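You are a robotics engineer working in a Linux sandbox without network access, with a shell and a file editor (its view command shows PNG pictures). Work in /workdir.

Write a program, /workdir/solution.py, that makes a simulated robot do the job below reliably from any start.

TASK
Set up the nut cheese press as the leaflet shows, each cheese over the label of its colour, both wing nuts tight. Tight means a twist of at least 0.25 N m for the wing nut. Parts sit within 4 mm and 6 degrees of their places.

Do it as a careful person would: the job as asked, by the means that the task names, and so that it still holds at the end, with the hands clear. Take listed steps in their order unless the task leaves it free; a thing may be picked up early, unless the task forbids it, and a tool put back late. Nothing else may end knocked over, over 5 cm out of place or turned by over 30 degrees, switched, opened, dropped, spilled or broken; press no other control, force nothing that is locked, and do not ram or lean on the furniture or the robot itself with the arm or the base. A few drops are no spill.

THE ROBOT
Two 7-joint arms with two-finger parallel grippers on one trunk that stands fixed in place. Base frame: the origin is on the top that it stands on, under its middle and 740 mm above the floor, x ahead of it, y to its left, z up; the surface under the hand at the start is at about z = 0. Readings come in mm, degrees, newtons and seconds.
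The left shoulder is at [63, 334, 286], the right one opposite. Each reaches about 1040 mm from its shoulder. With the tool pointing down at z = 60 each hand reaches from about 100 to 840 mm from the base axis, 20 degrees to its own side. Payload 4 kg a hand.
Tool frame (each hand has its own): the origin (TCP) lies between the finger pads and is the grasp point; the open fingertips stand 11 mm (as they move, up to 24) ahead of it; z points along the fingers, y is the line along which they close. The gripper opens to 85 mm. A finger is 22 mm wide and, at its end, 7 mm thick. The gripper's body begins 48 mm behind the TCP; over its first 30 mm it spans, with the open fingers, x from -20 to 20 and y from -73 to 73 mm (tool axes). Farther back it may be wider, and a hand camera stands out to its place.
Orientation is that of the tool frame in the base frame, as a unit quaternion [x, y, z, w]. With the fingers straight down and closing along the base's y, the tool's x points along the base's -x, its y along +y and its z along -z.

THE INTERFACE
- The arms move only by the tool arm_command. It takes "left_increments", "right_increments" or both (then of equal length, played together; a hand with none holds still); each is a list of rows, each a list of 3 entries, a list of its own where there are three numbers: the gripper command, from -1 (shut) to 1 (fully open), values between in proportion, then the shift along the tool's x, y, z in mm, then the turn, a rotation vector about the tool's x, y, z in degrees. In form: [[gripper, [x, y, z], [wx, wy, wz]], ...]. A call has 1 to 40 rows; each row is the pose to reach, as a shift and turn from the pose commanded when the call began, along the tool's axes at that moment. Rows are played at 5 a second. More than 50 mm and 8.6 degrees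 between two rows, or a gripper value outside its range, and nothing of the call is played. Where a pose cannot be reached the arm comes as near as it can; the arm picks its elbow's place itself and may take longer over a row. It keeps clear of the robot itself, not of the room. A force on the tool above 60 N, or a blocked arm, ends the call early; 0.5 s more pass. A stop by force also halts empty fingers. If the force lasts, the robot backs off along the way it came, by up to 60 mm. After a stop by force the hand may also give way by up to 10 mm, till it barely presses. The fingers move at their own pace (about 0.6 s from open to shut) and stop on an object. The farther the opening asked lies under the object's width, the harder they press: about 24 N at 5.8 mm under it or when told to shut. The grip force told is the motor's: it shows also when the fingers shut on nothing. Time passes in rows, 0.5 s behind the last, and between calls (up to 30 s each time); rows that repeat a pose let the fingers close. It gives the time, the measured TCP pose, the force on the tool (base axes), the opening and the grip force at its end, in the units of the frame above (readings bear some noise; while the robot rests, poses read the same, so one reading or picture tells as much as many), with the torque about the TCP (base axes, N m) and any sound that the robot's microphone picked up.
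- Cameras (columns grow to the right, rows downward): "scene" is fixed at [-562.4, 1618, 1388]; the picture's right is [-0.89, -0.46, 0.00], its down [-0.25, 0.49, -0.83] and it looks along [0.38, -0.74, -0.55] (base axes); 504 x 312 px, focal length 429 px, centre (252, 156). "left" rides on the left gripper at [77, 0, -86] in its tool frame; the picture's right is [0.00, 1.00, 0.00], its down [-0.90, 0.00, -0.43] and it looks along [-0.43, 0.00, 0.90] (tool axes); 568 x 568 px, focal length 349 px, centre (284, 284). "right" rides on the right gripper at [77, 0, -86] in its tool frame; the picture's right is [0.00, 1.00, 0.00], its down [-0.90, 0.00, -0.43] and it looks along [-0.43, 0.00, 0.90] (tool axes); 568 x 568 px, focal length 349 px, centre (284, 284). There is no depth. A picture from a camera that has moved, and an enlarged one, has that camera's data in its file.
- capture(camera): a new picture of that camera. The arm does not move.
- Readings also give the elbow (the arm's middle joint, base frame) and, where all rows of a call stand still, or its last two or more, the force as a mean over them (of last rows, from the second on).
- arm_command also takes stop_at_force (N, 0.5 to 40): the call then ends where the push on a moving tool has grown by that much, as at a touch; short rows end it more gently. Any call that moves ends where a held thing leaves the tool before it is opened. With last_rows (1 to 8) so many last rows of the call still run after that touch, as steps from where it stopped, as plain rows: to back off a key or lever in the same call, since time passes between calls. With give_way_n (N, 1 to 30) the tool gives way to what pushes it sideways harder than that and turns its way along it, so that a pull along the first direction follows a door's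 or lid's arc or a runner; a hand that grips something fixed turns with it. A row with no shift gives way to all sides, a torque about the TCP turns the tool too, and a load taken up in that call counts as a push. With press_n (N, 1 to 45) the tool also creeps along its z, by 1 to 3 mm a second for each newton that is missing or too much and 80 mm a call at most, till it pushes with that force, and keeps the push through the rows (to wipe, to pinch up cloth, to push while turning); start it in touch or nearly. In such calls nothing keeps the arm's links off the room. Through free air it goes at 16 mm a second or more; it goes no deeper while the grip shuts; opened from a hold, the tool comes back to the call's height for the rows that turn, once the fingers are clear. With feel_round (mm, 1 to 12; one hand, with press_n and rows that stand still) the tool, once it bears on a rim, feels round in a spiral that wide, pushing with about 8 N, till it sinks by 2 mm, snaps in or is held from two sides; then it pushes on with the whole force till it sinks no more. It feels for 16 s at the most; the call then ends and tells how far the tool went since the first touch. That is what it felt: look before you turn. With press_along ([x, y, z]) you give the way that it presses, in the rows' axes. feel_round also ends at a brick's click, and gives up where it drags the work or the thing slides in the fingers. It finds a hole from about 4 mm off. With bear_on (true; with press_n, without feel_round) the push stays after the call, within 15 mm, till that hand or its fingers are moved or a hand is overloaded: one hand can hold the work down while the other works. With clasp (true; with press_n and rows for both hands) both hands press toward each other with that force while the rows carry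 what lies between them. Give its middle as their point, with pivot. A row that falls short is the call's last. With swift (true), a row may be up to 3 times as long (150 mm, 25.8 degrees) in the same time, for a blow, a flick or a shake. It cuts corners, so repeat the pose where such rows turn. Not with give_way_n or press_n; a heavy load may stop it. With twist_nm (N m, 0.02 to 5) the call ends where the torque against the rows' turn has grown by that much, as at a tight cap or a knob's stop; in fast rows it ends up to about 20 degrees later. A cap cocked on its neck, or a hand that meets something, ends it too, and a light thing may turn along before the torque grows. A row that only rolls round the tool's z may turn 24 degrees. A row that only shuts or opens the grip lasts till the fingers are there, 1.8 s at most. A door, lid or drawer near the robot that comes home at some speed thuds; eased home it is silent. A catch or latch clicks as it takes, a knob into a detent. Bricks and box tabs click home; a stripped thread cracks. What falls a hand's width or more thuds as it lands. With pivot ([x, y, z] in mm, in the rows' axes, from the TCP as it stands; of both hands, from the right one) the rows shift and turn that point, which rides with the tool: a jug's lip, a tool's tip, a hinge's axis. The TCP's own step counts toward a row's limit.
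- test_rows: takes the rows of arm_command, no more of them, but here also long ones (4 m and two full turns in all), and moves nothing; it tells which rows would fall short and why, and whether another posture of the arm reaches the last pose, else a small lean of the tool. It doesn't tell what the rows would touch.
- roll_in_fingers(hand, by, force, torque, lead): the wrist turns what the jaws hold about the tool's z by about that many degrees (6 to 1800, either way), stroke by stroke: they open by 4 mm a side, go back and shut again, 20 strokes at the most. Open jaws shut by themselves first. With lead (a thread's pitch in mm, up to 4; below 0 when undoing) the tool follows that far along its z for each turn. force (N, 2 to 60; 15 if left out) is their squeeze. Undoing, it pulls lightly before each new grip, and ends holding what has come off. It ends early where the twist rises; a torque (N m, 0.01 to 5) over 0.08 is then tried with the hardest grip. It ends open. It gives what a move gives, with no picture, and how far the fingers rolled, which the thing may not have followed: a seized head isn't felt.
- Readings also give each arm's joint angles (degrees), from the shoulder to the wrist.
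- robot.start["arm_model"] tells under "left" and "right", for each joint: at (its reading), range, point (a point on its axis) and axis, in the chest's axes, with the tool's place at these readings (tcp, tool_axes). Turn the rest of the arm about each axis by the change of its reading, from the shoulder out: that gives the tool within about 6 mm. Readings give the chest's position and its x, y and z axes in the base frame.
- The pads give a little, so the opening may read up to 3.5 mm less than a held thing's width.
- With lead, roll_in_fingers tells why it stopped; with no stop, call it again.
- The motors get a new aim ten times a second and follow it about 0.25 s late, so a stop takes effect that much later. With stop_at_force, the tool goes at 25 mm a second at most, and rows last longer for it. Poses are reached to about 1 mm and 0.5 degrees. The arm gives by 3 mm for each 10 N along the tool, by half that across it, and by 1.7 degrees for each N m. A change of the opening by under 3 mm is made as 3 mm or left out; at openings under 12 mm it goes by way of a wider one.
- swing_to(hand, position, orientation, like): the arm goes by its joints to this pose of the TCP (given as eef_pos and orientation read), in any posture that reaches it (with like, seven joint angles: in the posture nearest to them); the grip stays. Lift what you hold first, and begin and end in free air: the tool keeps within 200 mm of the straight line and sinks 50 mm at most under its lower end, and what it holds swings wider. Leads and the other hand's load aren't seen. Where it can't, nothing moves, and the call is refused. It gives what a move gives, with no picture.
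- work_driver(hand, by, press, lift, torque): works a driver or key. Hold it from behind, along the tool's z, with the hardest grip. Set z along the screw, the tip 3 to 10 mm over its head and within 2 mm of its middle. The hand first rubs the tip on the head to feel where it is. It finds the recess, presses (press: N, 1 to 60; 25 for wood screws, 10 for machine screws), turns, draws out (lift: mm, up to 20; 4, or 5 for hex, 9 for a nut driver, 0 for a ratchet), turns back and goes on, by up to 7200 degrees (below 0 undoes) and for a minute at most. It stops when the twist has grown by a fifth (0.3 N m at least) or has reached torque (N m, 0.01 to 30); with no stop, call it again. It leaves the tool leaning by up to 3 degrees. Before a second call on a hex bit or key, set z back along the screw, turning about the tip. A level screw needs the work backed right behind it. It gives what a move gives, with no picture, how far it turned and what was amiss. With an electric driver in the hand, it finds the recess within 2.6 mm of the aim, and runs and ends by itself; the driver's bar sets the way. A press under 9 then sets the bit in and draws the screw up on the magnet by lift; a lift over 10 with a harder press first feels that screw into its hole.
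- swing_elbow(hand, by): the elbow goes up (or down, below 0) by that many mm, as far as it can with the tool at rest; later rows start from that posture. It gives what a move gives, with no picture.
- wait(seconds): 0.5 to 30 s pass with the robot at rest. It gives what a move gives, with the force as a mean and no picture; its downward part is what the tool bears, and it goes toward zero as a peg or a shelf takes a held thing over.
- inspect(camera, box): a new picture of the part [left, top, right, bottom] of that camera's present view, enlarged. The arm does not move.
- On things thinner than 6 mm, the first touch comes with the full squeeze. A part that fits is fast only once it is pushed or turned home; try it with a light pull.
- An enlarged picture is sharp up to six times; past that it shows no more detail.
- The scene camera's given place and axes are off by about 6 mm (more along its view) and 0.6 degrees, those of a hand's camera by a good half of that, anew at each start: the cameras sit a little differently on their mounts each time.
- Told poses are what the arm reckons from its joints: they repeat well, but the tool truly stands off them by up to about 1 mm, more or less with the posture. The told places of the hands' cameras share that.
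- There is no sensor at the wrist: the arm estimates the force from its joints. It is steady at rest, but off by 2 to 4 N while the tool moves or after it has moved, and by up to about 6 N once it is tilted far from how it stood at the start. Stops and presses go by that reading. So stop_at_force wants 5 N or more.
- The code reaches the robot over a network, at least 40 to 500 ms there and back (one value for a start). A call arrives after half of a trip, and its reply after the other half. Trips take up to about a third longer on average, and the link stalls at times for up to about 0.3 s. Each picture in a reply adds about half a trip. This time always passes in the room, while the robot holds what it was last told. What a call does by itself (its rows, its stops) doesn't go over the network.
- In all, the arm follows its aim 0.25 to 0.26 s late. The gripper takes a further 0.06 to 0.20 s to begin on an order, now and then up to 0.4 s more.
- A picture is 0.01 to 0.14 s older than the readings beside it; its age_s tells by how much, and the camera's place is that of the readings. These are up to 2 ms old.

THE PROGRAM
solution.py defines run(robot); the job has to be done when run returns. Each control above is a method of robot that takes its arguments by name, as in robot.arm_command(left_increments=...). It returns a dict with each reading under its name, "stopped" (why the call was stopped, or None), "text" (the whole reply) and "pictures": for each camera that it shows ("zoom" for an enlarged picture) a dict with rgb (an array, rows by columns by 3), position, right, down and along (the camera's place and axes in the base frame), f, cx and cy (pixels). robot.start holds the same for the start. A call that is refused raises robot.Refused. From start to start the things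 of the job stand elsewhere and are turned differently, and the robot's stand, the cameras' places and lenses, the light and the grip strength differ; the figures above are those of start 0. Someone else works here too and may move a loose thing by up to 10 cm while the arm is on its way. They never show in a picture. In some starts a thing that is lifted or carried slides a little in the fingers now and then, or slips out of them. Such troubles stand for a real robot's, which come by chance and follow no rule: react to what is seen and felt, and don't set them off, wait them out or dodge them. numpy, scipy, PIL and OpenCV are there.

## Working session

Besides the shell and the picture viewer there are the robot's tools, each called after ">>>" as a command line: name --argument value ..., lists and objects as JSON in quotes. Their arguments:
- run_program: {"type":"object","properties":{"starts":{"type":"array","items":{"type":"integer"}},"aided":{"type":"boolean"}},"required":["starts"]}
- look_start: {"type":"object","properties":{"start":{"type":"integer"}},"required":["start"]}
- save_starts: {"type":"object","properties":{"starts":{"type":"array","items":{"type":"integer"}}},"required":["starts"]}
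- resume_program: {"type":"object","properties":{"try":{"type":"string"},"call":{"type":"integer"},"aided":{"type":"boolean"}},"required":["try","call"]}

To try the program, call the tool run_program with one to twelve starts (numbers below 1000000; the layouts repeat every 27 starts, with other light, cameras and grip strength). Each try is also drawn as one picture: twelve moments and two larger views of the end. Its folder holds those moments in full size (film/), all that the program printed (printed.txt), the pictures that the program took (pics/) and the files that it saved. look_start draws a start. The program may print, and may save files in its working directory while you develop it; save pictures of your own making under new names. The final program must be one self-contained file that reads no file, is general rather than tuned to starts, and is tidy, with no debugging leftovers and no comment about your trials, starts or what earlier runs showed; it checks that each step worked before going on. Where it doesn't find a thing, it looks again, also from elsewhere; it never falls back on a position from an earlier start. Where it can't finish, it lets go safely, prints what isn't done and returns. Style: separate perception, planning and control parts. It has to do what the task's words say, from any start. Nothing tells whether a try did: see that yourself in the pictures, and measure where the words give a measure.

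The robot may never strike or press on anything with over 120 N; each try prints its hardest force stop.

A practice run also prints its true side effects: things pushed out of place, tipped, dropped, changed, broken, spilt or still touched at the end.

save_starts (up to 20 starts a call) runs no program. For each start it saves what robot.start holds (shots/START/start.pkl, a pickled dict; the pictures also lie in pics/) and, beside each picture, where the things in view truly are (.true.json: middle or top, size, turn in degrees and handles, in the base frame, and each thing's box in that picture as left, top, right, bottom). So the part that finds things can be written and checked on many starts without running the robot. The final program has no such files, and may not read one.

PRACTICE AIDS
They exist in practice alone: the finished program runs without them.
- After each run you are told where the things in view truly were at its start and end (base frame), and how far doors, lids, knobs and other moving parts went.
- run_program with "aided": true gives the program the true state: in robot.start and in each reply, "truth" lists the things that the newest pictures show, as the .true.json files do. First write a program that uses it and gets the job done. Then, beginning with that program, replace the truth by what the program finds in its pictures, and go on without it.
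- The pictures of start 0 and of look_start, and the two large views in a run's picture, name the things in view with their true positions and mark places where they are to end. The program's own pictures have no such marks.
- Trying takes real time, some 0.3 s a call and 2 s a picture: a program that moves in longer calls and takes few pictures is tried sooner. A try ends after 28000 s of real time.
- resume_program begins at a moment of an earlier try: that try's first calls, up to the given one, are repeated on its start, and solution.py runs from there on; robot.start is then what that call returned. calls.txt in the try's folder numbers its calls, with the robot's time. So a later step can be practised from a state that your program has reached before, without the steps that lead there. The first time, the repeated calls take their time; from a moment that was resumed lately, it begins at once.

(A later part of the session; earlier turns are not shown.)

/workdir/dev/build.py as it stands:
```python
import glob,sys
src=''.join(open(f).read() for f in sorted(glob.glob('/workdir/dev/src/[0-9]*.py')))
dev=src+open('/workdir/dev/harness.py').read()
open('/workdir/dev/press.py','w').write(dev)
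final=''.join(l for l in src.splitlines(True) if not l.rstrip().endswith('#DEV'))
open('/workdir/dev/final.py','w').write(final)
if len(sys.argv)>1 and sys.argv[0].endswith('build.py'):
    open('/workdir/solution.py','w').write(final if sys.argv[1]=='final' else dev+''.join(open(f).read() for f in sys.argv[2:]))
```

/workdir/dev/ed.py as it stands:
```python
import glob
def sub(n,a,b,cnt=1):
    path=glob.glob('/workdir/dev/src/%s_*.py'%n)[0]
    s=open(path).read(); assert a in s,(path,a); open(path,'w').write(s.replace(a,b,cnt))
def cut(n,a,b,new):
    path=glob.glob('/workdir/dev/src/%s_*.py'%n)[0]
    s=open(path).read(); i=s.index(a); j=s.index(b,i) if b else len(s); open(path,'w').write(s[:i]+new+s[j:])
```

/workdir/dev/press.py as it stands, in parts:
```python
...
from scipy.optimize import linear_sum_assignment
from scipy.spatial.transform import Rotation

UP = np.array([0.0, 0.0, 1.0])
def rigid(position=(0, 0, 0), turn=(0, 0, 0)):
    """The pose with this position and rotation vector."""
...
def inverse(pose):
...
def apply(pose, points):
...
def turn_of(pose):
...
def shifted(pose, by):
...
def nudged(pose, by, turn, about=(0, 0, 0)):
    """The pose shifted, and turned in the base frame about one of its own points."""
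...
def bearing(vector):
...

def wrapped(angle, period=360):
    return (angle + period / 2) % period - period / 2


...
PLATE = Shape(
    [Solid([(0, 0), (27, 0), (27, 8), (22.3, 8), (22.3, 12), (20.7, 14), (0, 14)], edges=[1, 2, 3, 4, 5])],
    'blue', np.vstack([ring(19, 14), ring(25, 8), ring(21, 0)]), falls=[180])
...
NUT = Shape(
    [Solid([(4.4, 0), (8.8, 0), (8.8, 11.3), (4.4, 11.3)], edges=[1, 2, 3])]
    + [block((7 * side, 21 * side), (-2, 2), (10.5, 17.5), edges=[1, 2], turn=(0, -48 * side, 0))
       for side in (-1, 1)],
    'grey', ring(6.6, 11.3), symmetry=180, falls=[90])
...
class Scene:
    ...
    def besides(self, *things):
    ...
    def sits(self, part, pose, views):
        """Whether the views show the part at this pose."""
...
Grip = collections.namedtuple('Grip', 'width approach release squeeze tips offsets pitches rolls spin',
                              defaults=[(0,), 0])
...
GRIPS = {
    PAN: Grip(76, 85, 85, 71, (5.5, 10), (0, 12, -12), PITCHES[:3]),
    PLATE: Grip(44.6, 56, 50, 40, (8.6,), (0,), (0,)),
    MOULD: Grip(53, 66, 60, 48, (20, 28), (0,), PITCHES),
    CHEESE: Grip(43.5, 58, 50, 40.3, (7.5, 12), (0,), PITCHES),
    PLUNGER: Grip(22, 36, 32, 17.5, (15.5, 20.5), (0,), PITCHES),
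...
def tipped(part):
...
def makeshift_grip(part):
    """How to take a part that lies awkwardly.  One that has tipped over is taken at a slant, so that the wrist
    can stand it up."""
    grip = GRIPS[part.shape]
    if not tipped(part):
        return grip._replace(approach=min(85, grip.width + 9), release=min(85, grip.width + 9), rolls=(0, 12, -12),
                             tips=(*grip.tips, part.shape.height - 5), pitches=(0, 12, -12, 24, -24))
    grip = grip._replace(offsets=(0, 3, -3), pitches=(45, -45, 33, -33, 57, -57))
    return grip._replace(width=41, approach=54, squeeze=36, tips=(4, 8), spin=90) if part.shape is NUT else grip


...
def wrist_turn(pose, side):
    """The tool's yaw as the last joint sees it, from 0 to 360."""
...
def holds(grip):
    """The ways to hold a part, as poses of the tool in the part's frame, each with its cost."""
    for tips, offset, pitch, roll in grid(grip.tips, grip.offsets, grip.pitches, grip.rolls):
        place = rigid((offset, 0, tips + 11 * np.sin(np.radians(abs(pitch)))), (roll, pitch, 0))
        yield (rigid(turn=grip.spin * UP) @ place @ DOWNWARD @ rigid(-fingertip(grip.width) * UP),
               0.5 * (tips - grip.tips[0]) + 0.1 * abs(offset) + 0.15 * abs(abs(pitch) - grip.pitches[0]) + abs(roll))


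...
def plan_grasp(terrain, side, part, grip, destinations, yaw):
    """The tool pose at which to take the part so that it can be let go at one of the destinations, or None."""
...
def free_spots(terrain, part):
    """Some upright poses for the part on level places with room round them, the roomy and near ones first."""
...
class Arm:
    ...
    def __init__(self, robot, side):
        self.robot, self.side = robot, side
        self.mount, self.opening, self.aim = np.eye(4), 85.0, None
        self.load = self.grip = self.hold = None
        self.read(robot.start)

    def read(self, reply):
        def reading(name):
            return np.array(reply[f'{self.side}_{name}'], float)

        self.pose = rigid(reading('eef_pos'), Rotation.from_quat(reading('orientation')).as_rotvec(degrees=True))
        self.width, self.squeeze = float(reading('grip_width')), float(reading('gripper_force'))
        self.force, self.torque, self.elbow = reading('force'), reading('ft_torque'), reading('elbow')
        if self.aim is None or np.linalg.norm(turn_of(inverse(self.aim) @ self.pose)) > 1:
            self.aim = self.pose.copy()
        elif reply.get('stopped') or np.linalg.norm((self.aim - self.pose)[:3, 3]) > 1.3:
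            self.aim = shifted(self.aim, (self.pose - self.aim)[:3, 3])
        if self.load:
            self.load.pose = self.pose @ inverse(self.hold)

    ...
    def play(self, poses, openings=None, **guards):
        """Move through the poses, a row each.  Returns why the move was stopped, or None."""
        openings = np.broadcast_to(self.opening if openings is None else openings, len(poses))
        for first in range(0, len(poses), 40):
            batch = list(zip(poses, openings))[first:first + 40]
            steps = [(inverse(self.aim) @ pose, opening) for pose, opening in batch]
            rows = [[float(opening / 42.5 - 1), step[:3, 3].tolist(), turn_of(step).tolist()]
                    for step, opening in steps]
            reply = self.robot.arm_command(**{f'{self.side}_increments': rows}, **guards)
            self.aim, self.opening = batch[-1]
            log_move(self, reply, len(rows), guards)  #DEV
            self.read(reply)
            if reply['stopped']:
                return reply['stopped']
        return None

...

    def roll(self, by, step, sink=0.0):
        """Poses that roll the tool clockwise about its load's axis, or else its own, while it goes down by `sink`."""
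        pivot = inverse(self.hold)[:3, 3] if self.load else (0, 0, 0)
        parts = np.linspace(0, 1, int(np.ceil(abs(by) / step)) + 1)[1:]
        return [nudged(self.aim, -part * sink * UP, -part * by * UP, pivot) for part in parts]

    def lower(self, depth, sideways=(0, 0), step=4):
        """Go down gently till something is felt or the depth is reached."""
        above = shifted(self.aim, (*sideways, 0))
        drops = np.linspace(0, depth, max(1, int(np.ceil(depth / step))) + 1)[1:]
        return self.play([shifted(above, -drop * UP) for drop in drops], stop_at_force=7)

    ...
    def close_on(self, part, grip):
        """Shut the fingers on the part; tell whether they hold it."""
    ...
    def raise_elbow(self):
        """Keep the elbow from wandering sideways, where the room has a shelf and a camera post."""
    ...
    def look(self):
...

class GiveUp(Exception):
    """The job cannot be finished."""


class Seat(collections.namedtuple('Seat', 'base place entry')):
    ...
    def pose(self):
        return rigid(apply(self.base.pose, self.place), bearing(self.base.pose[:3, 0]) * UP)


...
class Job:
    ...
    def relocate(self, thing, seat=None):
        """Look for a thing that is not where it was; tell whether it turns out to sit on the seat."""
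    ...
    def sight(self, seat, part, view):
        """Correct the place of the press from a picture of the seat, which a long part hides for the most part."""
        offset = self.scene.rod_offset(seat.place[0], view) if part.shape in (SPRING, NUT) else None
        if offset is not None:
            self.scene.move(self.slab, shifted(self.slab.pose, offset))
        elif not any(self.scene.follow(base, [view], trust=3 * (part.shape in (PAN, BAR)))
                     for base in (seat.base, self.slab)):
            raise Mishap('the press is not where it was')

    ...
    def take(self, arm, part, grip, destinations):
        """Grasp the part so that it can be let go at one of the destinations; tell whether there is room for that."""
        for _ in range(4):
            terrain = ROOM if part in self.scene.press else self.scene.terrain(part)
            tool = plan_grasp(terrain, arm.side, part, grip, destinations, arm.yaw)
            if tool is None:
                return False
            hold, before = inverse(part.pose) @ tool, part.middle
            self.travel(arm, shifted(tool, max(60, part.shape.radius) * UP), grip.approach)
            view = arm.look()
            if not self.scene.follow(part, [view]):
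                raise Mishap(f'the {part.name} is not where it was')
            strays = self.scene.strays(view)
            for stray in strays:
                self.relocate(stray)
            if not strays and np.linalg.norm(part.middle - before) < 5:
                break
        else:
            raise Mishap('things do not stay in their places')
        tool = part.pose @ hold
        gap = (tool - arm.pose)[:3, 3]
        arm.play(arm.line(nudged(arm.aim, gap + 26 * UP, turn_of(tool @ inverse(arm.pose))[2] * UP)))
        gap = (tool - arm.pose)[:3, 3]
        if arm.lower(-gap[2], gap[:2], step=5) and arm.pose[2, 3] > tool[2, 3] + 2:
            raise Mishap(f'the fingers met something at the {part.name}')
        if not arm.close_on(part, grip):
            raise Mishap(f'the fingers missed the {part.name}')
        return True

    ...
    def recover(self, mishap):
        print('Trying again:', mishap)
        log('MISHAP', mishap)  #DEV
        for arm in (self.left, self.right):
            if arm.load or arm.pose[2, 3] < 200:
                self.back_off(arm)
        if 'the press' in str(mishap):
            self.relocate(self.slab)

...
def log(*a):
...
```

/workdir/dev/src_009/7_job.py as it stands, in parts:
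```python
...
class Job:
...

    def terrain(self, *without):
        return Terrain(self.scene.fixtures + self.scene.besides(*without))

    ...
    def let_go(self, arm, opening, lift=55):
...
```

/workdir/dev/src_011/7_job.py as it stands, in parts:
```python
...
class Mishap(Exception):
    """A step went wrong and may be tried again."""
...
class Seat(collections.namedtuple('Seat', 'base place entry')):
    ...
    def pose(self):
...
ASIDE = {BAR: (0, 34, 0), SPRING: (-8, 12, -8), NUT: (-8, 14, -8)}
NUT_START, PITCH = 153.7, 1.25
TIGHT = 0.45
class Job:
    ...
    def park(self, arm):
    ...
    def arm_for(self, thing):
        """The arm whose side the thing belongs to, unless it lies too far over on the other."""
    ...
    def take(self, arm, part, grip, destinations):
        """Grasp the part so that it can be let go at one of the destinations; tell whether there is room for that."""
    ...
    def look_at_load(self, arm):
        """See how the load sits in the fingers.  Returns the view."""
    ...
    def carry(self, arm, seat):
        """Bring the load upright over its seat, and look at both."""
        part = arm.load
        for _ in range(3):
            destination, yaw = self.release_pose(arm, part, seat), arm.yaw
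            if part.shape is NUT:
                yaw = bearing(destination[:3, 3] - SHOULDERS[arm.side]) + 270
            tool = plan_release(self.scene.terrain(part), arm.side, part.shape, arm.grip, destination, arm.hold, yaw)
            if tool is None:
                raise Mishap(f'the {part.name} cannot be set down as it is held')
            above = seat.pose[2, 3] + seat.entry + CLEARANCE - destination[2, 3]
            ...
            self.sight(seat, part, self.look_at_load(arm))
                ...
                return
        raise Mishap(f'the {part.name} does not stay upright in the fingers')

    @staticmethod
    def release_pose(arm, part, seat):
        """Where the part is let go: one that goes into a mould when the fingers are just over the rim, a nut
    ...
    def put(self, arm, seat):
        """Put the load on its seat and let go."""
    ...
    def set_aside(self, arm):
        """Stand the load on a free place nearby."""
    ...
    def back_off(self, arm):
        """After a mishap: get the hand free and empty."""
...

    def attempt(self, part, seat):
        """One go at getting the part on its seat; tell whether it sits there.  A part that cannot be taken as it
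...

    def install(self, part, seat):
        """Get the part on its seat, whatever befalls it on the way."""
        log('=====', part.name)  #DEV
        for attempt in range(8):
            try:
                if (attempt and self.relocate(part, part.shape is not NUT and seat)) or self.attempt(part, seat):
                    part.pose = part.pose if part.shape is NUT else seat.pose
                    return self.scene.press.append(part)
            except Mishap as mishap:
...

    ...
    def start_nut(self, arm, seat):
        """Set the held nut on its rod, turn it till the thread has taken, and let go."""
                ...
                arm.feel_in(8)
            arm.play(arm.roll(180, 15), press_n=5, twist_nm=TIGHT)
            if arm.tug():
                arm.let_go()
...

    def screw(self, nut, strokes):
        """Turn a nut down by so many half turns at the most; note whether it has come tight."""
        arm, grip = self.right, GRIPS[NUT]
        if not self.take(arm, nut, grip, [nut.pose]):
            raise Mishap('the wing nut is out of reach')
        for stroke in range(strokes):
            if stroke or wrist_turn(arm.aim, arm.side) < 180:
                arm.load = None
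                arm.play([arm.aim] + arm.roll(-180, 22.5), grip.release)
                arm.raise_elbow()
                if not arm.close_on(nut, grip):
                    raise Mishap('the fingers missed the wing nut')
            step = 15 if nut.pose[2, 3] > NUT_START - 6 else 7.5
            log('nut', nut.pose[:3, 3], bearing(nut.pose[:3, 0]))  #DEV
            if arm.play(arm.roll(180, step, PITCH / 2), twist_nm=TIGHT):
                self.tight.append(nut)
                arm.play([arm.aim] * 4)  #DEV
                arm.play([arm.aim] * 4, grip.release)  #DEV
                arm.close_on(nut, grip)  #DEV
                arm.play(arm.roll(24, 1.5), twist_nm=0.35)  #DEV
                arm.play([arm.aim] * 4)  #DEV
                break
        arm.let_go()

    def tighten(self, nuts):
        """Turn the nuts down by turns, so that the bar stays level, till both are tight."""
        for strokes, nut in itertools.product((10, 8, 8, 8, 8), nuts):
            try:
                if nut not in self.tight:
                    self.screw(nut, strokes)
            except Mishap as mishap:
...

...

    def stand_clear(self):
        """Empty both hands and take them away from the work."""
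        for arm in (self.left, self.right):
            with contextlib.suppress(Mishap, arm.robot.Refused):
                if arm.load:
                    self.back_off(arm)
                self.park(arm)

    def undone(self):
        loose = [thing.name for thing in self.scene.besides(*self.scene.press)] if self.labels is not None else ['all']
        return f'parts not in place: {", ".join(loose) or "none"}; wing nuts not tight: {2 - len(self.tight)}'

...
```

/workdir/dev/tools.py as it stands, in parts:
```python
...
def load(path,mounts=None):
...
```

```bash
cd /workdir; python - <<'E'
import sys; sys.path.insert(0,'/workdir/dev')
from ed import *
sub(6,"    def read(self, reply):\n        def reading","    def read(self, reply, pressed=False):\n        \"\"\"Take in the readings.  A touch or a press leaves the commanded pose at the height reached.\"\"\"\n        def reading")
cut(6,"        if self.aim is None or np.linalg.norm(turn_of(","        if self.load:\n            self.load.pose","""        stopped = reply.get('stopped') or ''
        if stopped or pressed:
            self.aim = shifted(self.aim, (self.pose - self.aim)[2, 3] * UP)
        lag = inverse(self.aim) @ self.pose
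        if 'measured' in stopped or np.linalg.norm(lag[:3, 3]) > 4.5 or np.linalg.norm(turn_of(lag)) > 1.5:
            self.aim = self.pose.copy()
""")
sub(6,"""        self.mount, self.opening, self.aim = np.eye(4), 85.0, None
        self.load = self.grip = self.hold = None
        self.read(robot.start)
""","""        self.mount, self.opening, self.aim = np.eye(4), 85.0, np.eye(4)
        self.load = self.grip = self.hold = None
        self.read({**robot.start, 'stopped': None})
""")
sub(6,"stopped = reply.get('stopped') or ''","stopped = reply['stopped'] or ''")
sub(6,"            self.read(reply)\n","            self.read(reply, 'press_n' in guards)\n")
cut(6,"    def roll(self, by, step, sink=0.0):","    def lower(","""    def roll(self, by, step, shift=(0, 0, 0), sink=0.0):
        \"\"\"Poses that shift the tool and then roll it clockwise about its own axis, while it goes on by `sink`.\"\"\"
        parts = np.linspace(0, 1, int(np.ceil(abs(by) / step)) + 1)
        return [shifted(self.aim, shift) @ rigid(part * sink * UP, part * by * UP) for part in parts]

""")
# planning
sub(5,"0.1 * abs(offset)","0.5 * abs(offset)")
sub(5,"""        return grip._replace(approach=min(85, grip.width + 9), release=min(85, grip.width + 9), rolls=(0, 12, -12),
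                             tips=(*grip.tips, part.shape.height - 5), pitches=(0, 12, -12, 24, -24))
""","""        opening = min(85, grip.width + 9)
        if part.shape is PLATE:
            return Grip(54, 63, 63, 49, (2, 4), (0,), (0, 12, -12, 24, -24))
        return grip._replace(approach=opening, release=opening, rolls=(0, 12, -12),
                             tips=(*grip.tips, part.shape.height - 5), pitches=(0, 12, -12, 24, -24))
""")
# job
cut(7,"        for _ in range(3):\n            destination, yaw","            destination, yaw","        for _ in range(3 if part.shape in ASIDE else 2):\n")
sub(7,"""                return
        raise Mishap(f'the {part.name} does not stay upright in the fingers')
""","""                break
""")
cut(7,"    def attempt(self, part, seat):","    def install(self","""    def shift_aside(self, part):
        \"\"\"Move a part to a free place, where it will stand upright; tell whether the fingers have room for that.\"\"\"
        arm, spots = self.arm_for(part), free_spots(self.scene.terrain(), part)
        if not any(self.take(arm, part, grip, spots) for grip in (GRIPS[part.shape], makeshift_grip(part))[tipped(part):]):
            return False
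        self.look_at_load(arm)
        self.set_aside(arm)
        return True

    def make_room(self, part, seat):
        \"\"\"Deal with a part that cannot be taken as it has to be held: if it would be but for its loose
        neighbours, move one of those, and else the part itself.\"\"\"
        arm, neighbours = self.arm_for(part), self.scene.neighbours(part)
        hemmed_in = not tipped(part) and plan_grasp(self.scene.terrain(part, *neighbours), arm.side, part, GRIPS[part.shape],
                                                    [self.release_pose(arm, part, seat)], arm.yaw) is not None
        if not any(map(self.shift_aside, [*neighbours, part] if hemmed_in else [part, *neighbours])):
            raise Mishap(f'the fingers have no room at the {part.name}')

    def attempt(self, part, seat):
        \"\"\"One go at getting the part on its seat; tell whether it sits there.\"\"\"
        arm = self.arm_for(part)
        if tipped(part) or not self.take(arm, part, GRIPS[part.shape], [self.release_pose(arm, part, seat)]):
            self.make_room(part, seat)
            return False
        if part.shape is NUT:
            return self.start_nut(arm, seat)
        self.put(arm, seat)
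        return self.scene.sits(part, seat.pose, [arm.look()])

""")
sub(7,"""                    part.pose = part.pose if part.shape is NUT else seat.pose
""","""                    part.pose = rigid(seat.pose[:3, 3], bearing((part if part.shape is NUT else seat).pose[:3, 0]) * UP)
""")
sub(7,"for attempt in range(8):\n            try:","for attempt in range(10):\n            try:")
sub(7,"""            arm.play(arm.roll(180, 15), press_n=5, twist_nm=TIGHT)
""","""            axis = inverse(arm.hold)[:3, 3]
            arm.play([nudged(arm.aim, 0, -turn * UP, axis) for turn in np.linspace(7.5, 180, 24)], press_n=5, twist_nm=TIGHT)
""")
cut(7,"    def screw(self, nut, strokes):","    def tighten(","""    def screw(self, nut, strokes):
        \"\"\"Turn a nut down by so many half turns at the most; note whether it has come tight.

        A hand that is off the rod's axis is dragged across by twice that much in a half turn, which shows
        how to centre it for the next.
        \"\"\"
        arm, grip, drag = self.right, GRIPS[NUT], np.zeros(3)
        if not self.take(arm, nut, grip, [nut.pose]):
            raise Mishap('the wing nut is out of reach')
        for stroke in range(strokes):
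            if stroke or wrist_turn(arm.aim, arm.side) < 180:
                arm.load = None
                arm.play([arm.aim] + arm.roll(-180, 15, drag * (0.4, 0.4, 0)), grip.release)
                arm.raise_elbow()
                if not arm.close_on(nut, grip):
                    raise Mishap('the fingers missed the wing nut')
            start, step = arm.pose, 15 if nut.pose[2, 3] > NUT_START - 5 else 7.5
            log('nut', nut.pose[:3, 3], bearing(nut.pose[:3, 0]), drag)  #DEV
            if arm.play(arm.roll(180, step, sink=PITCH / 2), twist_nm=TIGHT):
                self.tight.append(nut)
                arm.play([arm.aim] * 4)  #DEV
                arm.play([arm.aim] * 4, grip.release)  #DEV
                arm.close_on(nut, grip)  #DEV
                arm.play(arm.roll(24, 1.5), twist_nm=0.35)  #DEV
                arm.play([arm.aim] * 4)  #DEV
                break
            drag = (arm.pose - start)[:3, 3]
        arm.let_go()

""")
cut(7,"    def stand_clear(self):","    def undone(","""    def stand_clear(self):
        \"\"\"Empty both hands, and then take them away from the work.\"\"\"
        for arm in (self.left, self.right):
            if arm.load:
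                self.back_off(arm)
        for arm in (self.left, self.right):
            with contextlib.suppress(Mishap, arm.robot.Refused):
                self.park(arm)

""")
sub(4,"""    def terrain(self, *without):""","""    def neighbours(self, part):
        \"\"\"The loose things that stand close enough to the part to hinder the fingers, the nearest first.\"\"\"
        skin = cKDTree(apply(part.pose, part.shape.skin)[:, :2])
        gaps = {other: skin.query(apply(other.pose, other.shape.skin)[:, :2])[0].min()
                for other in self.besides(part, *self.press)}
        return sorted((other for other in gaps if gaps[other] < 45), key=gaps.get)

    def terrain(self, *without):""")
sub(1,"from scipy.spatial.transform","from scipy.spatial import cKDTree\nfrom scipy.spatial.transform")
E
grep -n "def carry" -A16 dev/src/7_job.py
```

```text
204:    def carry(self, arm, seat):
205-        """Bring the load upright over its seat, and look at both."""
206-        part = arm.load
207-        for _ in range(3 if part.shape in ASIDE else 2):
208-            destination, yaw = self.release_pose(arm, part, seat), arm.yaw
209-            if part.shape is NUT:
210-                yaw = bearing(destination[:3, 3] - SHOULDERS[arm.side]) + 270
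211-            tool = plan_release(self.scene.terrain(part), arm.side, part.shape, arm.grip, destination, arm.hold, yaw)
212-            if tool is None:
213-                raise Mishap(f'the {part.name} cannot be set down as it is held')
214-            above = seat.pose[2, 3] + seat.entry + CLEARANCE - destination[2, 3]
215-            self.travel(arm, shifted(tool @ rigid(ASIDE.get(part.shape, (0, 0, 0))), above * UP))
216-            self.sight(seat, part, self.look_at_load(arm))
217-            if lean_of(part.pose) < (1.2 if part.shape is BAR else 2.5):
218-                break
219-
220-    @staticmethod
```

```bash
cd /workdir; python - <<'E'
import sys; sys.path.insert(0,'/workdir/dev')
from ed import *
sub(1,"def wrapped(",'''def levelled(pose):
    """The pose set upright, with the same place and bearing."""
    return rigid(pose[:3, 3], bearing(pose[:3, 0]) * UP)


def wrapped(''')
sub(7,"return rigid(apply(self.base.pose, self.place), bearing(self.base.pose[:3, 0]) * UP)","return levelled(self.base.pose @ rigid(self.place))")
sub(7,"part.pose = rigid(seat.pose[:3, 3], bearing((part if part.shape is NUT else seat).pose[:3, 0]) * UP)","part.pose = part.pose if part.shape is NUT else seat.pose")
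sub(7,"""np.zeros(3)
        if not self.take(arm, nut""","""np.zeros(3)
        nut.pose = levelled(nut.pose)
        if not self.take(arm, nut""")
sub(7,'''class GiveUp(Exception):''','''class PressMoved(Mishap):
    """The press has to be found anew."""


class GiveUp(Exception):''')
sub(7,"raise Mishap('the press is not where it was')","raise PressMoved('the press is not where it was')")
sub(7,"        if 'the press' in str(mishap):","        if isinstance(mishap, PressMoved):")
sub(7,"""                raise Mishap(f'the {part.name} is not where it was')""","""                raise (PressMoved if part in self.scene.press else Mishap)(f'the {part.name} is not where it was')""")
cut(7,"        if not any(self.take(arm, part, grip, spots) for grip","    def make_room","""        grips = [makeshift_grip(part)] if tipped(part) else [GRIPS[part.shape], makeshift_grip(part)]
        try:
            if not any(self.take(arm, part, grip, spots) for grip in grips):
                return False
            self.look_at_load(arm)
            self.set_aside(arm)
        except Mishap as mishap:
            self.recover(mishap)
            self.relocate(part)
        return True

""")
cut(5,"        opening = min(85, grip.width + 9)\n","    grip = grip._replace(offsets=(0, 3, -3)","""        if part.shape is PLATE:
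            return Grip(54, 63, 63, 49, (2, 4), (0,), (0, 12, -12))
        opening = min(85, grip.width + 9)
        return grip._replace(approach=opening, release=opening, rolls=(0, 12, -12),
                             tips=(*grip.tips, part.shape.height - 5), pitches=(0, 12, -12, 24, -24))
""")
E
python dev/build.py dev; timeout 500 python /tmp/t11.py 3 > /tmp/o3.txt 2>&1 & timeout 500 python /tmp/t11.py 0 > /tmp/o0.txt 2>&1; wait; tail -3 /tmp/o3.txt | cut -c1-170; grep -e grasp -e Error -e MISH /tmp/o0.txt | tail -14; grep -A8 'grasp bar' runs/011_start0/log.txt | grep -v '^#[0-9]*    ' | cut -c1-150
```

```text
#0    r t=707.5 n=17 [ 344.8 -137.1  166.3  100.1    0.    -0. ] e [ 0. -0.  0.] [ 0. -0. -0.] w 17.60 10 F [0 0 0] Tz 0 sw -0 q7 0 twist_nm
#0    r t=708.8 n=4 [ 344.8 -137.1  166.3  100.1    0.    -0. ] e [ 0. -0.  0.] [ 0. -0. -0.] w 17.60 10 F [0 0 0] Tz 0 sw -0 q7 0 
#0    r t=710.1 n=4 [ 344.8 -137.1  221.3  100.1    0.    -0. ] e [ 0. -0.  0.] [ 0. -0. -0.] w 52.00 10 F [0 0 0] Tz 0 sw -0 q7 0 
#0 grasp bar inf False
#0 grasp bar inf False
#0 grasp bar inf False
#0 grasp bar 16.85 [ 541.12 -415.25   37.94  269.53   -0.71   13.79]
#0 grasp spring 59.87 [499.07 -99.83  39.97 345.     1.55   5.8 ]
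#0 grasp spring 58.41 [ 418.49 -269.22   34.96  330.     -0.     -0.  ]
#0 grasp wing nut 2.29 [ 418.2  -337.66   31.12  270.23   -0.     -0.  ]
#0 grasp wing nut 1.70 [ 418.06 -411.71   31.12   89.19    0.     -0.  ]
#0 grasp wing nut 0.00 [396.81  92.25 178.82 141.42   0.     0.  ]
#0 grasp wing nut 0.39 [ 367.4  -137.88  178.82  122.      0.      0.  ]
#0 grasp wing nut 0.39 [396.81  92.25 172.57 141.42   0.     0.  ]
#0 grasp wing nut 0.39 [ 367.4  -137.88  172.57  122.      0.      0.  ]
#0 grasp wing nut 0.39 [396.81  92.25 167.57 141.42   0.     0.  ]
#0 grasp wing nut 0.09 [ 367.4  -137.88  167.57  122.      0.      0.  ]
#167 grasp bar inf False
#167 grasp bar 10.46 [ 545.92 -395.77   36.34  272.55  -11.98   23.  ]
#169 elbow 11.36
#170 follow bar 0.82 [ 533.53 -415.25    6.15] [0.6  0.31 0.  ] | err [ 0.6 -0.3 -0.6] tilt 25 89.78
#174 held bar 0.84 [0.23 0.17 0.03] [-0.   0.5 -0. ] | err [ 0.8 -0.1 -0.8] tilt 25
--
#181 grasp bar 6.18 [281.85 -31.56  26.48 269.57  -0.     0.  ]
#183 follow bar 0.87 [281.73 -31.54   0.  ] [-0.12  0.02  0.  ] | err [-0.3  0.5 -0.2] tilt 0 89.57
#188 held bar 0.76 [-0.01 -0.34  0.27] [ 0.    0.05 -0.  ] | err [ 0.8  0.1 -0.8] tilt 0
#188 follow slab 0.80 [382.67 -22.59   0.  ] [0.13 0.19 0.  ] | err [ 0.7  0.4 -0.2] tilt 0 82.49
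```

```bash
cd /workdir; rm -rf dev/src_012; cp -r dev/src dev/src_012
```

```text
(no output)
```

>>> run_program --starts '[13,20,21,22,23,25,26,19]' --aided true

```text
start 13: the program ran to its end; ended at 794 s after 387 calls; force stops 0; side effects: none; picture: runs/012_start13/film.png
truly, at the start (base frame, mm): press slab middle [356.0, -16.0, 78.0], turned -88.0 degrees; drip pan middle [442.0, 285.0, 13.0], turned -92.0 degrees; drain plate middle [355.0, 374.0, 11.0], turned -92.0 degrees; cheese mould middle [268.0, 377.0, 28.0], turned -92.0 degrees; paprika nut cheese middle [270.0, -320.0, 16.0], turned -90.0 degrees; press plunger middle [348.0, -235.0, 24.0], turned -90.0 degrees; drain plate middle [352.0, 289.0, 11.0], turned -92.0 degrees; cheese mould middle [265.0, 292.0, 28.0], turned -92.0 degrees; plain nut cheese middle [270.0, -405.0, 16.0], turned -90.0 degrees; press plunger middle [348.0, -320.0, 24.0], turned -90.0 degrees; drain plate middle [348.0, 204.0, 11.0], turned -92.0 degrees; cheese mould middle [261.0, 207.0, 28.0], turned -92.0 degrees; herb nut cheese middle [270.0, -235.0, 16.0], turned -90.0 degrees; press plunger middle [348.0, -405.0, 24.0], turned -90.0 degrees; press bar middle [466.0, -357.0, 24.0], turned 88.0 degrees; press spring middle [418.0, -215.0, 19.0], turned -90.0 degrees
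truly, at the end (base frame, mm): press slab middle [353.0, -17.0, 78.0], turned -88.0 degrees; drip pan middle [354.0, -17.0, 28.0], turned -89.0 degrees; drain plate middle [352.0, 48.0, 30.0], turned -105.0 degrees; cheese mould middle [352.0, 48.0, 55.0], turned -137.0 degrees; press plunger middle [355.0, -83.0, 81.0], turned -87.0 degrees; drain plate middle [354.0, -17.0, 30.0], turned -90.0 degrees; cheese mould middle [354.0, -17.0, 55.0], turned -61.0 degrees; press plunger middle [355.0, -16.0, 81.0], turned -87.0 degrees; drain plate middle [355.0, -83.0, 30.0], turned -75.0 degrees; cheese mould middle [356.0, -83.0, 55.0], turned -16.0 degrees; press plunger middle [352.0, 49.0, 81.0], turned -87.0 degrees; press bar middle [354.0, -16.0, 109.0], turned 92.0 degrees; wing nut middle [357.0, -133.0, 158.0], turned 124.0 degrees; wing nut middle [350.0, 99.0, 157.0], turned -19.0 degrees; cheese tray middle [370.0, -320.0, 8.0], turned -90.0 degrees; mould tray middle [357.0, 289.0, 7.0], turned -92.0 degrees
Trying again: stopped in row 3 (left hand): the held thing left the tool; the commanded pose is now the measured one
The press is set up, with both wing nuts tight.

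start 20: the program ran to its end; ended at 391 s after 196 calls; force stops 0; side effects: none; picture: runs/012_start20/film.png
truly, at the start (base frame, mm): press slab middle [357.0, -9.0, 78.0], turned -88.0 degrees; drip pan middle [432.0, 297.0, 13.0], turned -88.0 degrees; drain plate middle [338.0, 378.0, 11.0], turned -88.0 degrees; cheese mould middle [251.0, 374.0, 28.0], turned -88.0 degrees; paprika nut cheese middle [270.0, -320.0, 16.0], turned -90.0 degrees; press plunger middle [348.0, -235.0, 24.0], turned -90.0 degrees; drain plate middle [342.0, 293.0, 11.0], turned -88.0 degrees; cheese mould middle [255.0, 290.0, 28.0], turned -88.0 degrees; plain nut cheese middle [270.0, -405.0, 16.0], turned -90.0 degrees; press plunger middle [348.0, -320.0, 24.0], turned -90.0 degrees; drain plate middle [345.0, 208.0, 11.0], turned -88.0 degrees; herb nut cheese middle [270.0, -235.0, 16.0], turned -90.0 degrees; press plunger middle [348.0, -405.0, 24.0], turned -90.0 degrees; press bar middle [541.0, -369.0, 8.0], turned 88.0 degrees; press spring middle [500.0, 2.0, 15.0], turned 113.0 degrees; press spring middle [418.0, -270.0, 19.0], turned -90.0 degrees
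truly, at the end (base frame, mm): press slab middle [357.0, -9.0, 78.0], turned -88.0 degrees; drip pan middle [358.0, -10.0, 28.0], turned -88.0 degrees; drain plate middle [356.0, 55.0, 30.0], turned -85.0 degrees; cheese mould middle [357.0, 56.0, 55.0], turned -130.0 degrees; paprika nut cheese middle [270.0, -320.0, 16.0], turned -90.0 degrees; press plunger middle [348.0, -235.0, 24.0], turned -90.0 degrees; drain plate middle [359.0, -10.0, 30.0], turned -101.0 degrees; cheese mould middle [359.0, -10.0, 55.0], turned -100.0 degrees; plain nut cheese middle [475.0, -117.0, 12.0], turned -90.0 degrees; press plunger middle [246.0, -116.0, 20.0], turned -93.0 degrees; drain plate middle [361.0, -76.0, 30.0], turned -100.0 degrees; cheese mould middle [361.0, -75.0, 55.0], turned -86.0 degrees; herb nut cheese middle [263.0, -265.0, 16.0], turned -88.0 degrees; press plunger middle [342.0, -382.0, 24.0], turned -94.0 degrees; press bar middle [541.0, -369.0, 8.0], turned 88.0 degrees; press spring middle [418.0, -270.0, 19.0], turned -90.0 degrees
Trying again: the fingers met something at the cheese
Trying again: stopped in row 5 (right hand): the held thing left the tool; the commanded pose is now the measured one
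Trying again: the fingers have no room at the cheese
Trying again: the fingers have no room at the cheese
Trying again: the fingers have no room at the cheese
Trying again: the fingers have no room at the cheese
Not done, as the cheese will not go into its place (parts not in place: bar, plunger, plunger, plunger, cheese, cheese, cheese, spring, spring, wing nut, wing nut; wing nuts not tight: 2)

start 21: the program ran to its end; ended at 832 s after 400 calls; force stops 0; side effects: none; picture: runs/012_start21/film.png
truly, at the start (base frame, mm): press slab middle [392.0, -21.0, 78.0], turned -79.0 degrees; drip pan middle [449.0, 287.0, 13.0], turned -88.0 degrees; drain plate middle [357.0, 369.0, 11.0], turned -88.0 degrees; cheese mould middle [270.0, 367.0, 28.0], turned -88.0 degrees; paprika nut cheese middle [270.0, -320.0, 16.0], turned -90.0 degrees; press plunger middle [348.0, -235.0, 24.0], turned -90.0 degrees; drain plate middle [359.0, 284.0, 11.0], turned -88.0 degrees; cheese mould middle [272.0, 282.0, 28.0], turned -88.0 degrees; plain nut cheese middle [270.0, -405.0, 16.0], turned -90.0 degrees; press plunger middle [348.0, -320.0, 24.0], turned -90.0 degrees; drain plate middle [361.0, 199.0, 11.0], turned -88.0 degrees; cheese mould middle [274.0, 197.0, 28.0], turned -88.0 degrees; herb nut cheese middle [270.0, -235.0, 16.0], turned -90.0 degrees; press plunger middle [348.0, -405.0, 24.0], turned -90.0 degrees; press bar middle [480.0, -320.0, 24.0], turned -90.0 degrees; press spring middle [505.0, -65.0, 15.0], turned 79.0 degrees
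truly, at the end (base frame, mm): press slab middle [391.0, -21.0, 78.0], turned -78.0 degrees; drip pan middle [391.0, -22.0, 28.0], turned -78.0 degrees; drain plate middle [378.0, 42.0, 30.0], turned 179.0 degrees; cheese mould middle [378.0, 41.0, 55.0], turned -105.0 degrees; drain plate middle [392.0, -22.0, 30.0], turned -76.0 degrees; cheese mould middle [391.0, -22.0, 55.0], turned -136.0 degrees; drain plate middle [405.0, -87.0, 30.0], turned -66.0 degrees; cheese mould middle [406.0, -86.0, 55.0], turned -76.0 degrees; press plunger middle [378.0, 42.0, 81.0], turned -91.0 degrees; press bar middle [391.0, -22.0, 109.0], turned -78.0 degrees; press spring middle [368.0, 92.0, 131.0], turned -70.0 degrees; wing nut middle [367.0, 92.0, 157.0], turned -38.0 degrees; cheese tray middle [370.0, -320.0, 8.0], turned -90.0 degrees; mould tray middle [364.0, 285.0, 7.0], turned -88.0 degrees; kitchen roll middle [660.0, 370.0, 115.0], turned -120.0 degrees; lid middle [665.0, -490.0, 126.0], turned -105.0 degrees
Trying again: the fingers missed the drain plate
The press is set up, with both wing nuts tight.

start 22: the program ran to its end; ended at 764 s after 374 calls; force stops 0; side effects: none; picture: runs/012_start22/film.png
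truly, at the start (base frame, mm): press slab middle [370.0, -16.0, 78.0], turned -94.0 degrees; drip pan middle [451.0, 296.0, 13.0], turned -90.0 degrees; drain plate middle [361.0, 380.0, 11.0], turned -90.0 degrees; cheese mould middle [274.0, 380.0, 28.0], turned -90.0 degrees; paprika nut cheese middle [270.0, -320.0, 16.0], turned -90.0 degrees; press plunger middle [348.0, -235.0, 24.0], turned -90.0 degrees; drain plate middle [361.0, 295.0, 11.0], turned -90.0 degrees; cheese mould middle [274.0, 295.0, 28.0], turned -90.0 degrees; plain nut cheese middle [270.0, -405.0, 16.0], turned -90.0 degrees; press plunger middle [348.0, -320.0, 24.0], turned -90.0 degrees; drain plate middle [362.0, 210.0, 11.0], turned -90.0 degrees; cheese mould middle [275.0, 210.0, 28.0], turned -90.0 degrees; herb nut cheese middle [270.0, -235.0, 16.0], turned -90.0 degrees; press plunger middle [348.0, -405.0, 24.0], turned -90.0 degrees; press bar middle [493.0, -363.0, 24.0], turned 95.0 degrees; press spring middle [466.0, 37.0, 15.0], turned 103.0 degrees
truly, at the end (base frame, mm): press slab middle [368.0, -15.0, 78.0], turned -93.0 degrees; drip pan middle [368.0, -16.0, 28.0], turned -93.0 degrees; drain plate middle [373.0, 50.0, 30.0], turned -168.0 degrees; cheese mould middle [372.0, 50.0, 55.0], turned -107.0 degrees; press plunger middle [366.0, -82.0, 81.0], turned -91.0 degrees; drain plate middle [369.0, -15.0, 30.0], turned -93.0 degrees; cheese mould middle [369.0, -15.0, 55.0], turned -78.0 degrees; drain plate middle [366.0, -81.0, 30.0], turned -93.0 degrees; cheese mould middle [366.0, -81.0, 55.0], turned -3.0 degrees; press bar middle [368.0, -15.0, 109.0], turned 87.0 degrees; press spring middle [374.0, 100.0, 131.0], turned 95.0 degrees; press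 spring middle [361.0, -131.0, 132.0], turned -102.0 degrees; wing nut middle [361.0, -131.0, 158.0], turned -57.0 degrees; cheese tray middle [370.0, -320.0, 8.0], turned -90.0 degrees; mould tray middle [366.0, 295.0, 7.0], turned -90.0 degrees; kitchen roll middle [660.0, 370.0, 115.0], turned -120.0 degrees
The press is set up, with both wing nuts tight.

start 23: the program ran to its end; ended at 787 s after 373 calls; force stops 0; side effects: none; picture: runs/012_start23/film.png
truly, at the start (base frame, mm): press slab middle [381.0, -14.0, 78.0], turned -95.0 degrees; drip pan middle [455.0, 280.0, 13.0], turned -90.0 degrees; drain plate middle [365.0, 365.0, 11.0], turned -90.0 degrees; cheese mould middle [278.0, 365.0, 28.0], turned -90.0 degrees; paprika nut cheese middle [266.0, -320.0, 16.0], turned -91.0 degrees; press plunger middle [345.0, -236.0, 24.0], turned -91.0 degrees; drain plate middle [365.0, 280.0, 11.0], turned -90.0 degrees; cheese mould middle [278.0, 280.0, 28.0], turned -90.0 degrees; plain nut cheese middle [265.0, -405.0, 16.0], turned -91.0 degrees; press plunger middle [344.0, -321.0, 24.0], turned -91.0 degrees; drain plate middle [365.0, 195.0, 11.0], turned -90.0 degrees; cheese mould middle [278.0, 195.0, 28.0], turned -90.0 degrees; herb nut cheese middle [267.0, -235.0, 16.0], turned -91.0 degrees; press plunger middle [343.0, -406.0, 24.0], turned -91.0 degrees; press bar middle [476.0, -323.0, 24.0], turned -91.0 degrees; press spring middle [492.0, -114.0, 15.0], turned 120.0 degrees
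truly, at the end (base frame, mm): press slab middle [381.0, -14.0, 78.0], turned -95.0 degrees; drip pan middle [381.0, -14.0, 28.0], turned -95.0 degrees; drain plate middle [387.0, 51.0, 30.0], turned -80.0 degrees; cheese mould middle [388.0, 52.0, 55.0], turned -110.0 degrees; press plunger middle [374.0, -78.0, 81.0], turned -94.0 degrees; drain plate middle [381.0, -14.0, 30.0], turned -96.0 degrees; cheese mould middle [381.0, -13.0, 55.0], turned -81.0 degrees; press plunger middle [381.0, -13.0, 81.0], turned -92.0 degrees; drain plate middle [375.0, -79.0, 30.0], turned -95.0 degrees; cheese mould middle [375.0, -79.0, 55.0], turned -95.0 degrees; press plunger middle [388.0, 53.0, 81.0], turned -92.0 degrees; press bar middle [381.0, -14.0, 109.0], turned -95.0 degrees; press spring middle [371.0, -129.0, 132.0], turned 77.0 degrees; press spring middle [392.0, 102.0, 131.0], turned -104.0 degrees; wing nut middle [370.0, -129.0, 158.0], turned 120.0 degrees; wing nut middle [391.0, 102.0, 157.0], turned -37.0 degrees
The press is set up, with both wing nuts tight.

start 25: the program ran to its end; ended at 866 s after 361 calls; force stops 0; side effects: none; picture: runs/012_start25/film.png
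truly, at the start (base frame, mm): press slab middle [345.0, -20.0, 78.0], turned -90.0 degrees; drip pan middle [442.0, 304.0, 13.0], turned -95.0 degrees; drain plate middle [359.0, 396.0, 11.0], turned -95.0 degrees; cheese mould middle [272.0, 403.0, 28.0], turned -95.0 degrees; paprika nut cheese middle [270.0, -320.0, 16.0], turned -90.0 degrees; press plunger middle [348.0, -235.0, 24.0], turned -90.0 degrees; drain plate middle [352.0, 311.0, 11.0], turned -95.0 degrees; cheese mould middle [265.0, 318.0, 28.0], turned -95.0 degrees; plain nut cheese middle [270.0, -405.0, 16.0], turned -90.0 degrees; press plunger middle [348.0, -320.0, 24.0], turned -90.0 degrees; drain plate middle [345.0, 227.0, 11.0], turned -95.0 degrees; cheese mould middle [258.0, 234.0, 28.0], turned -95.0 degrees; herb nut cheese middle [270.0, -235.0, 16.0], turned -90.0 degrees; press plunger middle [348.0, -405.0, 24.0], turned -90.0 degrees; press bar middle [472.0, -386.0, 24.0], turned 92.0 degrees; press spring middle [433.0, -70.0, 15.0], turned 43.0 degrees
truly, at the end (base frame, mm): press slab middle [345.0, -20.0, 78.0], turned -90.0 degrees; drip pan middle [345.0, -21.0, 28.0], turned -90.0 degrees; drain plate middle [346.0, 45.0, 30.0], turned -79.0 degrees; cheese mould middle [346.0, 45.0, 55.0], turned 174.0 degrees; drain plate middle [346.0, -20.0, 30.0], turned -109.0 degrees; cheese mould middle [346.0, -19.0, 55.0], turned -65.0 degrees; drain plate middle [346.0, -86.0, 30.0], turned -108.0 degrees; cheese mould middle [346.0, -87.0, 55.0], turned -79.0 degrees; press bar middle [345.0, -21.0, 109.0], turned 90.0 degrees; cheese tray middle [370.0, -320.0, 8.0], turned -90.0 degrees; mould tray middle [357.0, 311.0, 7.0], turned -95.0 degrees; kitchen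 roll middle [660.0, 370.0, 115.0], turned -120.0 degrees; lid middle [665.0, -490.0, 126.0], turned -105.0 degrees; stoneware jar middle [665.0, -490.0, 61.0], turned -105.0 degrees; napkin middle [386.0, -644.0, 19.0], its own corners [[339.0, -664.0, 1.0], [288.0, -597.0, 1.0], [383.0, -563.0, 1.0], [473.0, -733.0, 1.0]], 26% lying open; lid middle [665.0, -630.0, 143.0], turned -112.0 degrees
The press is set up, with both wing nuts tight.

start 26: the program ran to its end; ended at 989 s after 432 calls; force stops 0; side effects: none; picture: runs/012_start26/film.png
truly, at the start (base frame, mm): press slab middle [371.0, -12.0, 78.0], turned -84.0 degrees; drip pan middle [436.0, 298.0, 13.0], turned -86.0 degrees; drain plate middle [341.0, 377.0, 11.0], turned -86.0 degrees; cheese mould middle [254.0, 371.0, 28.0], turned -86.0 degrees; paprika nut cheese middle [264.0, -323.0, 16.0], turned -90.0 degrees; press plunger middle [342.0, -238.0, 24.0], turned -90.0 degrees; drain plate middle [346.0, 292.0, 11.0], turned -86.0 degrees; cheese mould middle [260.0, 286.0, 28.0], turned -86.0 degrees; plain nut cheese middle [264.0, -408.0, 16.0], turned -90.0 degrees; press plunger middle [342.0, -323.0, 24.0], turned -90.0 degrees; drain plate middle [352.0, 207.0, 11.0], turned -86.0 degrees; herb nut cheese middle [264.0, -238.0, 16.0], turned -90.0 degrees; press plunger middle [342.0, -408.0, 24.0], turned -90.0 degrees; press bar middle [474.0, -323.0, 24.0], turned -90.0 degrees; press spring middle [433.0, -234.0, 19.0], turned 16.0 degrees; press spring middle [412.0, -273.0, 19.0], turned -90.0 degrees
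truly, at the end (base frame, mm): press slab middle [370.0, -12.0, 78.0], turned -85.0 degrees; drip pan middle [371.0, -13.0, 28.0], turned -84.0 degrees; drain plate middle [366.0, 54.0, 30.0], turned -80.0 degrees; cheese mould middle [366.0, 54.0, 55.0], turned -125.0 degrees; press plunger middle [380.0, -78.0, 81.0], turned -100.0 degrees; drain plate middle [372.0, -13.0, 30.0], turned -95.0 degrees; cheese mould middle [372.0, -12.0, 55.0], turned -51.0 degrees; press plunger middle [373.0, -12.0, 81.0], turned -75.0 degrees; drain plate middle [378.0, -78.0, 30.0], turned -96.0 degrees; cheese mould middle [379.0, -78.0, 55.0], turned -65.0 degrees; press plunger middle [367.0, 55.0, 81.0], turned -57.0 degrees; press bar middle [371.0, -13.0, 109.0], turned -85.0 degrees; press spring middle [382.0, -127.0, 132.0], turned 82.0 degrees; wing nut middle [381.0, -128.0, 158.0], turned -64.0 degrees; cheese tray middle [364.0, -323.0, 8.0], turned -90.0 degrees; mould tray middle [351.0, 292.0, 7.0], turned -86.0 degrees
Trying again: the plunger is not where it was
Trying again: stopped in row 5 (right hand): the held thing left the tool; the commanded pose is now the measured one
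Trying again: stopped in row 4 (right hand): the held thing left the tool; the commanded pose is now the measured one
The press is set up, with both wing nuts tight.

start 19: the program ran to its end; ended at 989 s after 440 calls; force stops 0; side effects: none; picture: runs/012_start19/film.png
truly, at the start (base frame, mm): press slab middle [380.0, -14.0, 78.0], turned -87.0 degrees; drip pan middle [438.0, 323.0, 13.0], turned -88.0 degrees; drain plate middle [345.0, 405.0, 11.0], turned -88.0 degrees; cheese mould middle [258.0, 402.0, 28.0], turned -88.0 degrees; paprika nut cheese middle [270.0, -320.0, 16.0], turned -90.0 degrees; press plunger middle [348.0, -235.0, 24.0], turned -90.0 degrees; drain plate middle [348.0, 320.0, 11.0], turned -88.0 degrees; cheese mould middle [261.0, 317.0, 28.0], turned -88.0 degrees; plain nut cheese middle [270.0, -405.0, 16.0], turned -90.0 degrees; press plunger middle [348.0, -320.0, 24.0], turned -90.0 degrees; drain plate middle [350.0, 235.0, 11.0], turned -88.0 degrees; cheese mould middle [263.0, 232.0, 28.0], turned -88.0 degrees; herb nut cheese middle [270.0, -235.0, 16.0], turned -90.0 degrees; press plunger middle [348.0, -405.0, 24.0], turned -90.0 degrees; press bar middle [489.0, -468.0, 20.0], turned 74.0 degrees; press spring middle [503.0, -77.0, 15.0], turned 9.0 degrees
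truly, at the end (base frame, mm): press slab middle [379.0, -14.0, 78.0], turned -87.0 degrees; drip pan middle [380.0, -15.0, 28.0], turned -86.0 degrees; cheese mould middle [376.0, 50.0, 55.0], turned -130.0 degrees; press plunger middle [385.0, -80.0, 81.0], turned -102.0 degrees; drain plate middle [380.0, -14.0, 30.0], turned -82.0 degrees; cheese mould middle [380.0, -14.0, 55.0], turned -54.0 degrees; press plunger middle [380.0, -13.0, 81.0], turned -88.0 degrees; cheese mould middle [385.0, -80.0, 55.0], turned -14.0 degrees; press plunger middle [376.0, 50.0, 81.0], turned -88.0 degrees; press bar middle [380.0, -14.0, 109.0], turned 93.0 degrees; press spring middle [386.0, -129.0, 132.0], turned 19.0 degrees; cheese tray middle [370.0, -320.0, 8.0], turned -90.0 degrees; mould tray middle [353.0, 320.0, 7.0], turned -88.0 degrees; kitchen roll middle [660.0, 370.0, 115.0], turned -120.0 degrees; lid middle [665.0, -490.0, 126.0], turned -105.0 degrees; stoneware jar middle [665.0, -490.0, 61.0], turned -105.0 degrees
Trying again: the drain plate slipped out
Trying again: the fingers missed the cheese
Trying again: things do not stay in their places
The press is set up, with both wing nuts tight.
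```

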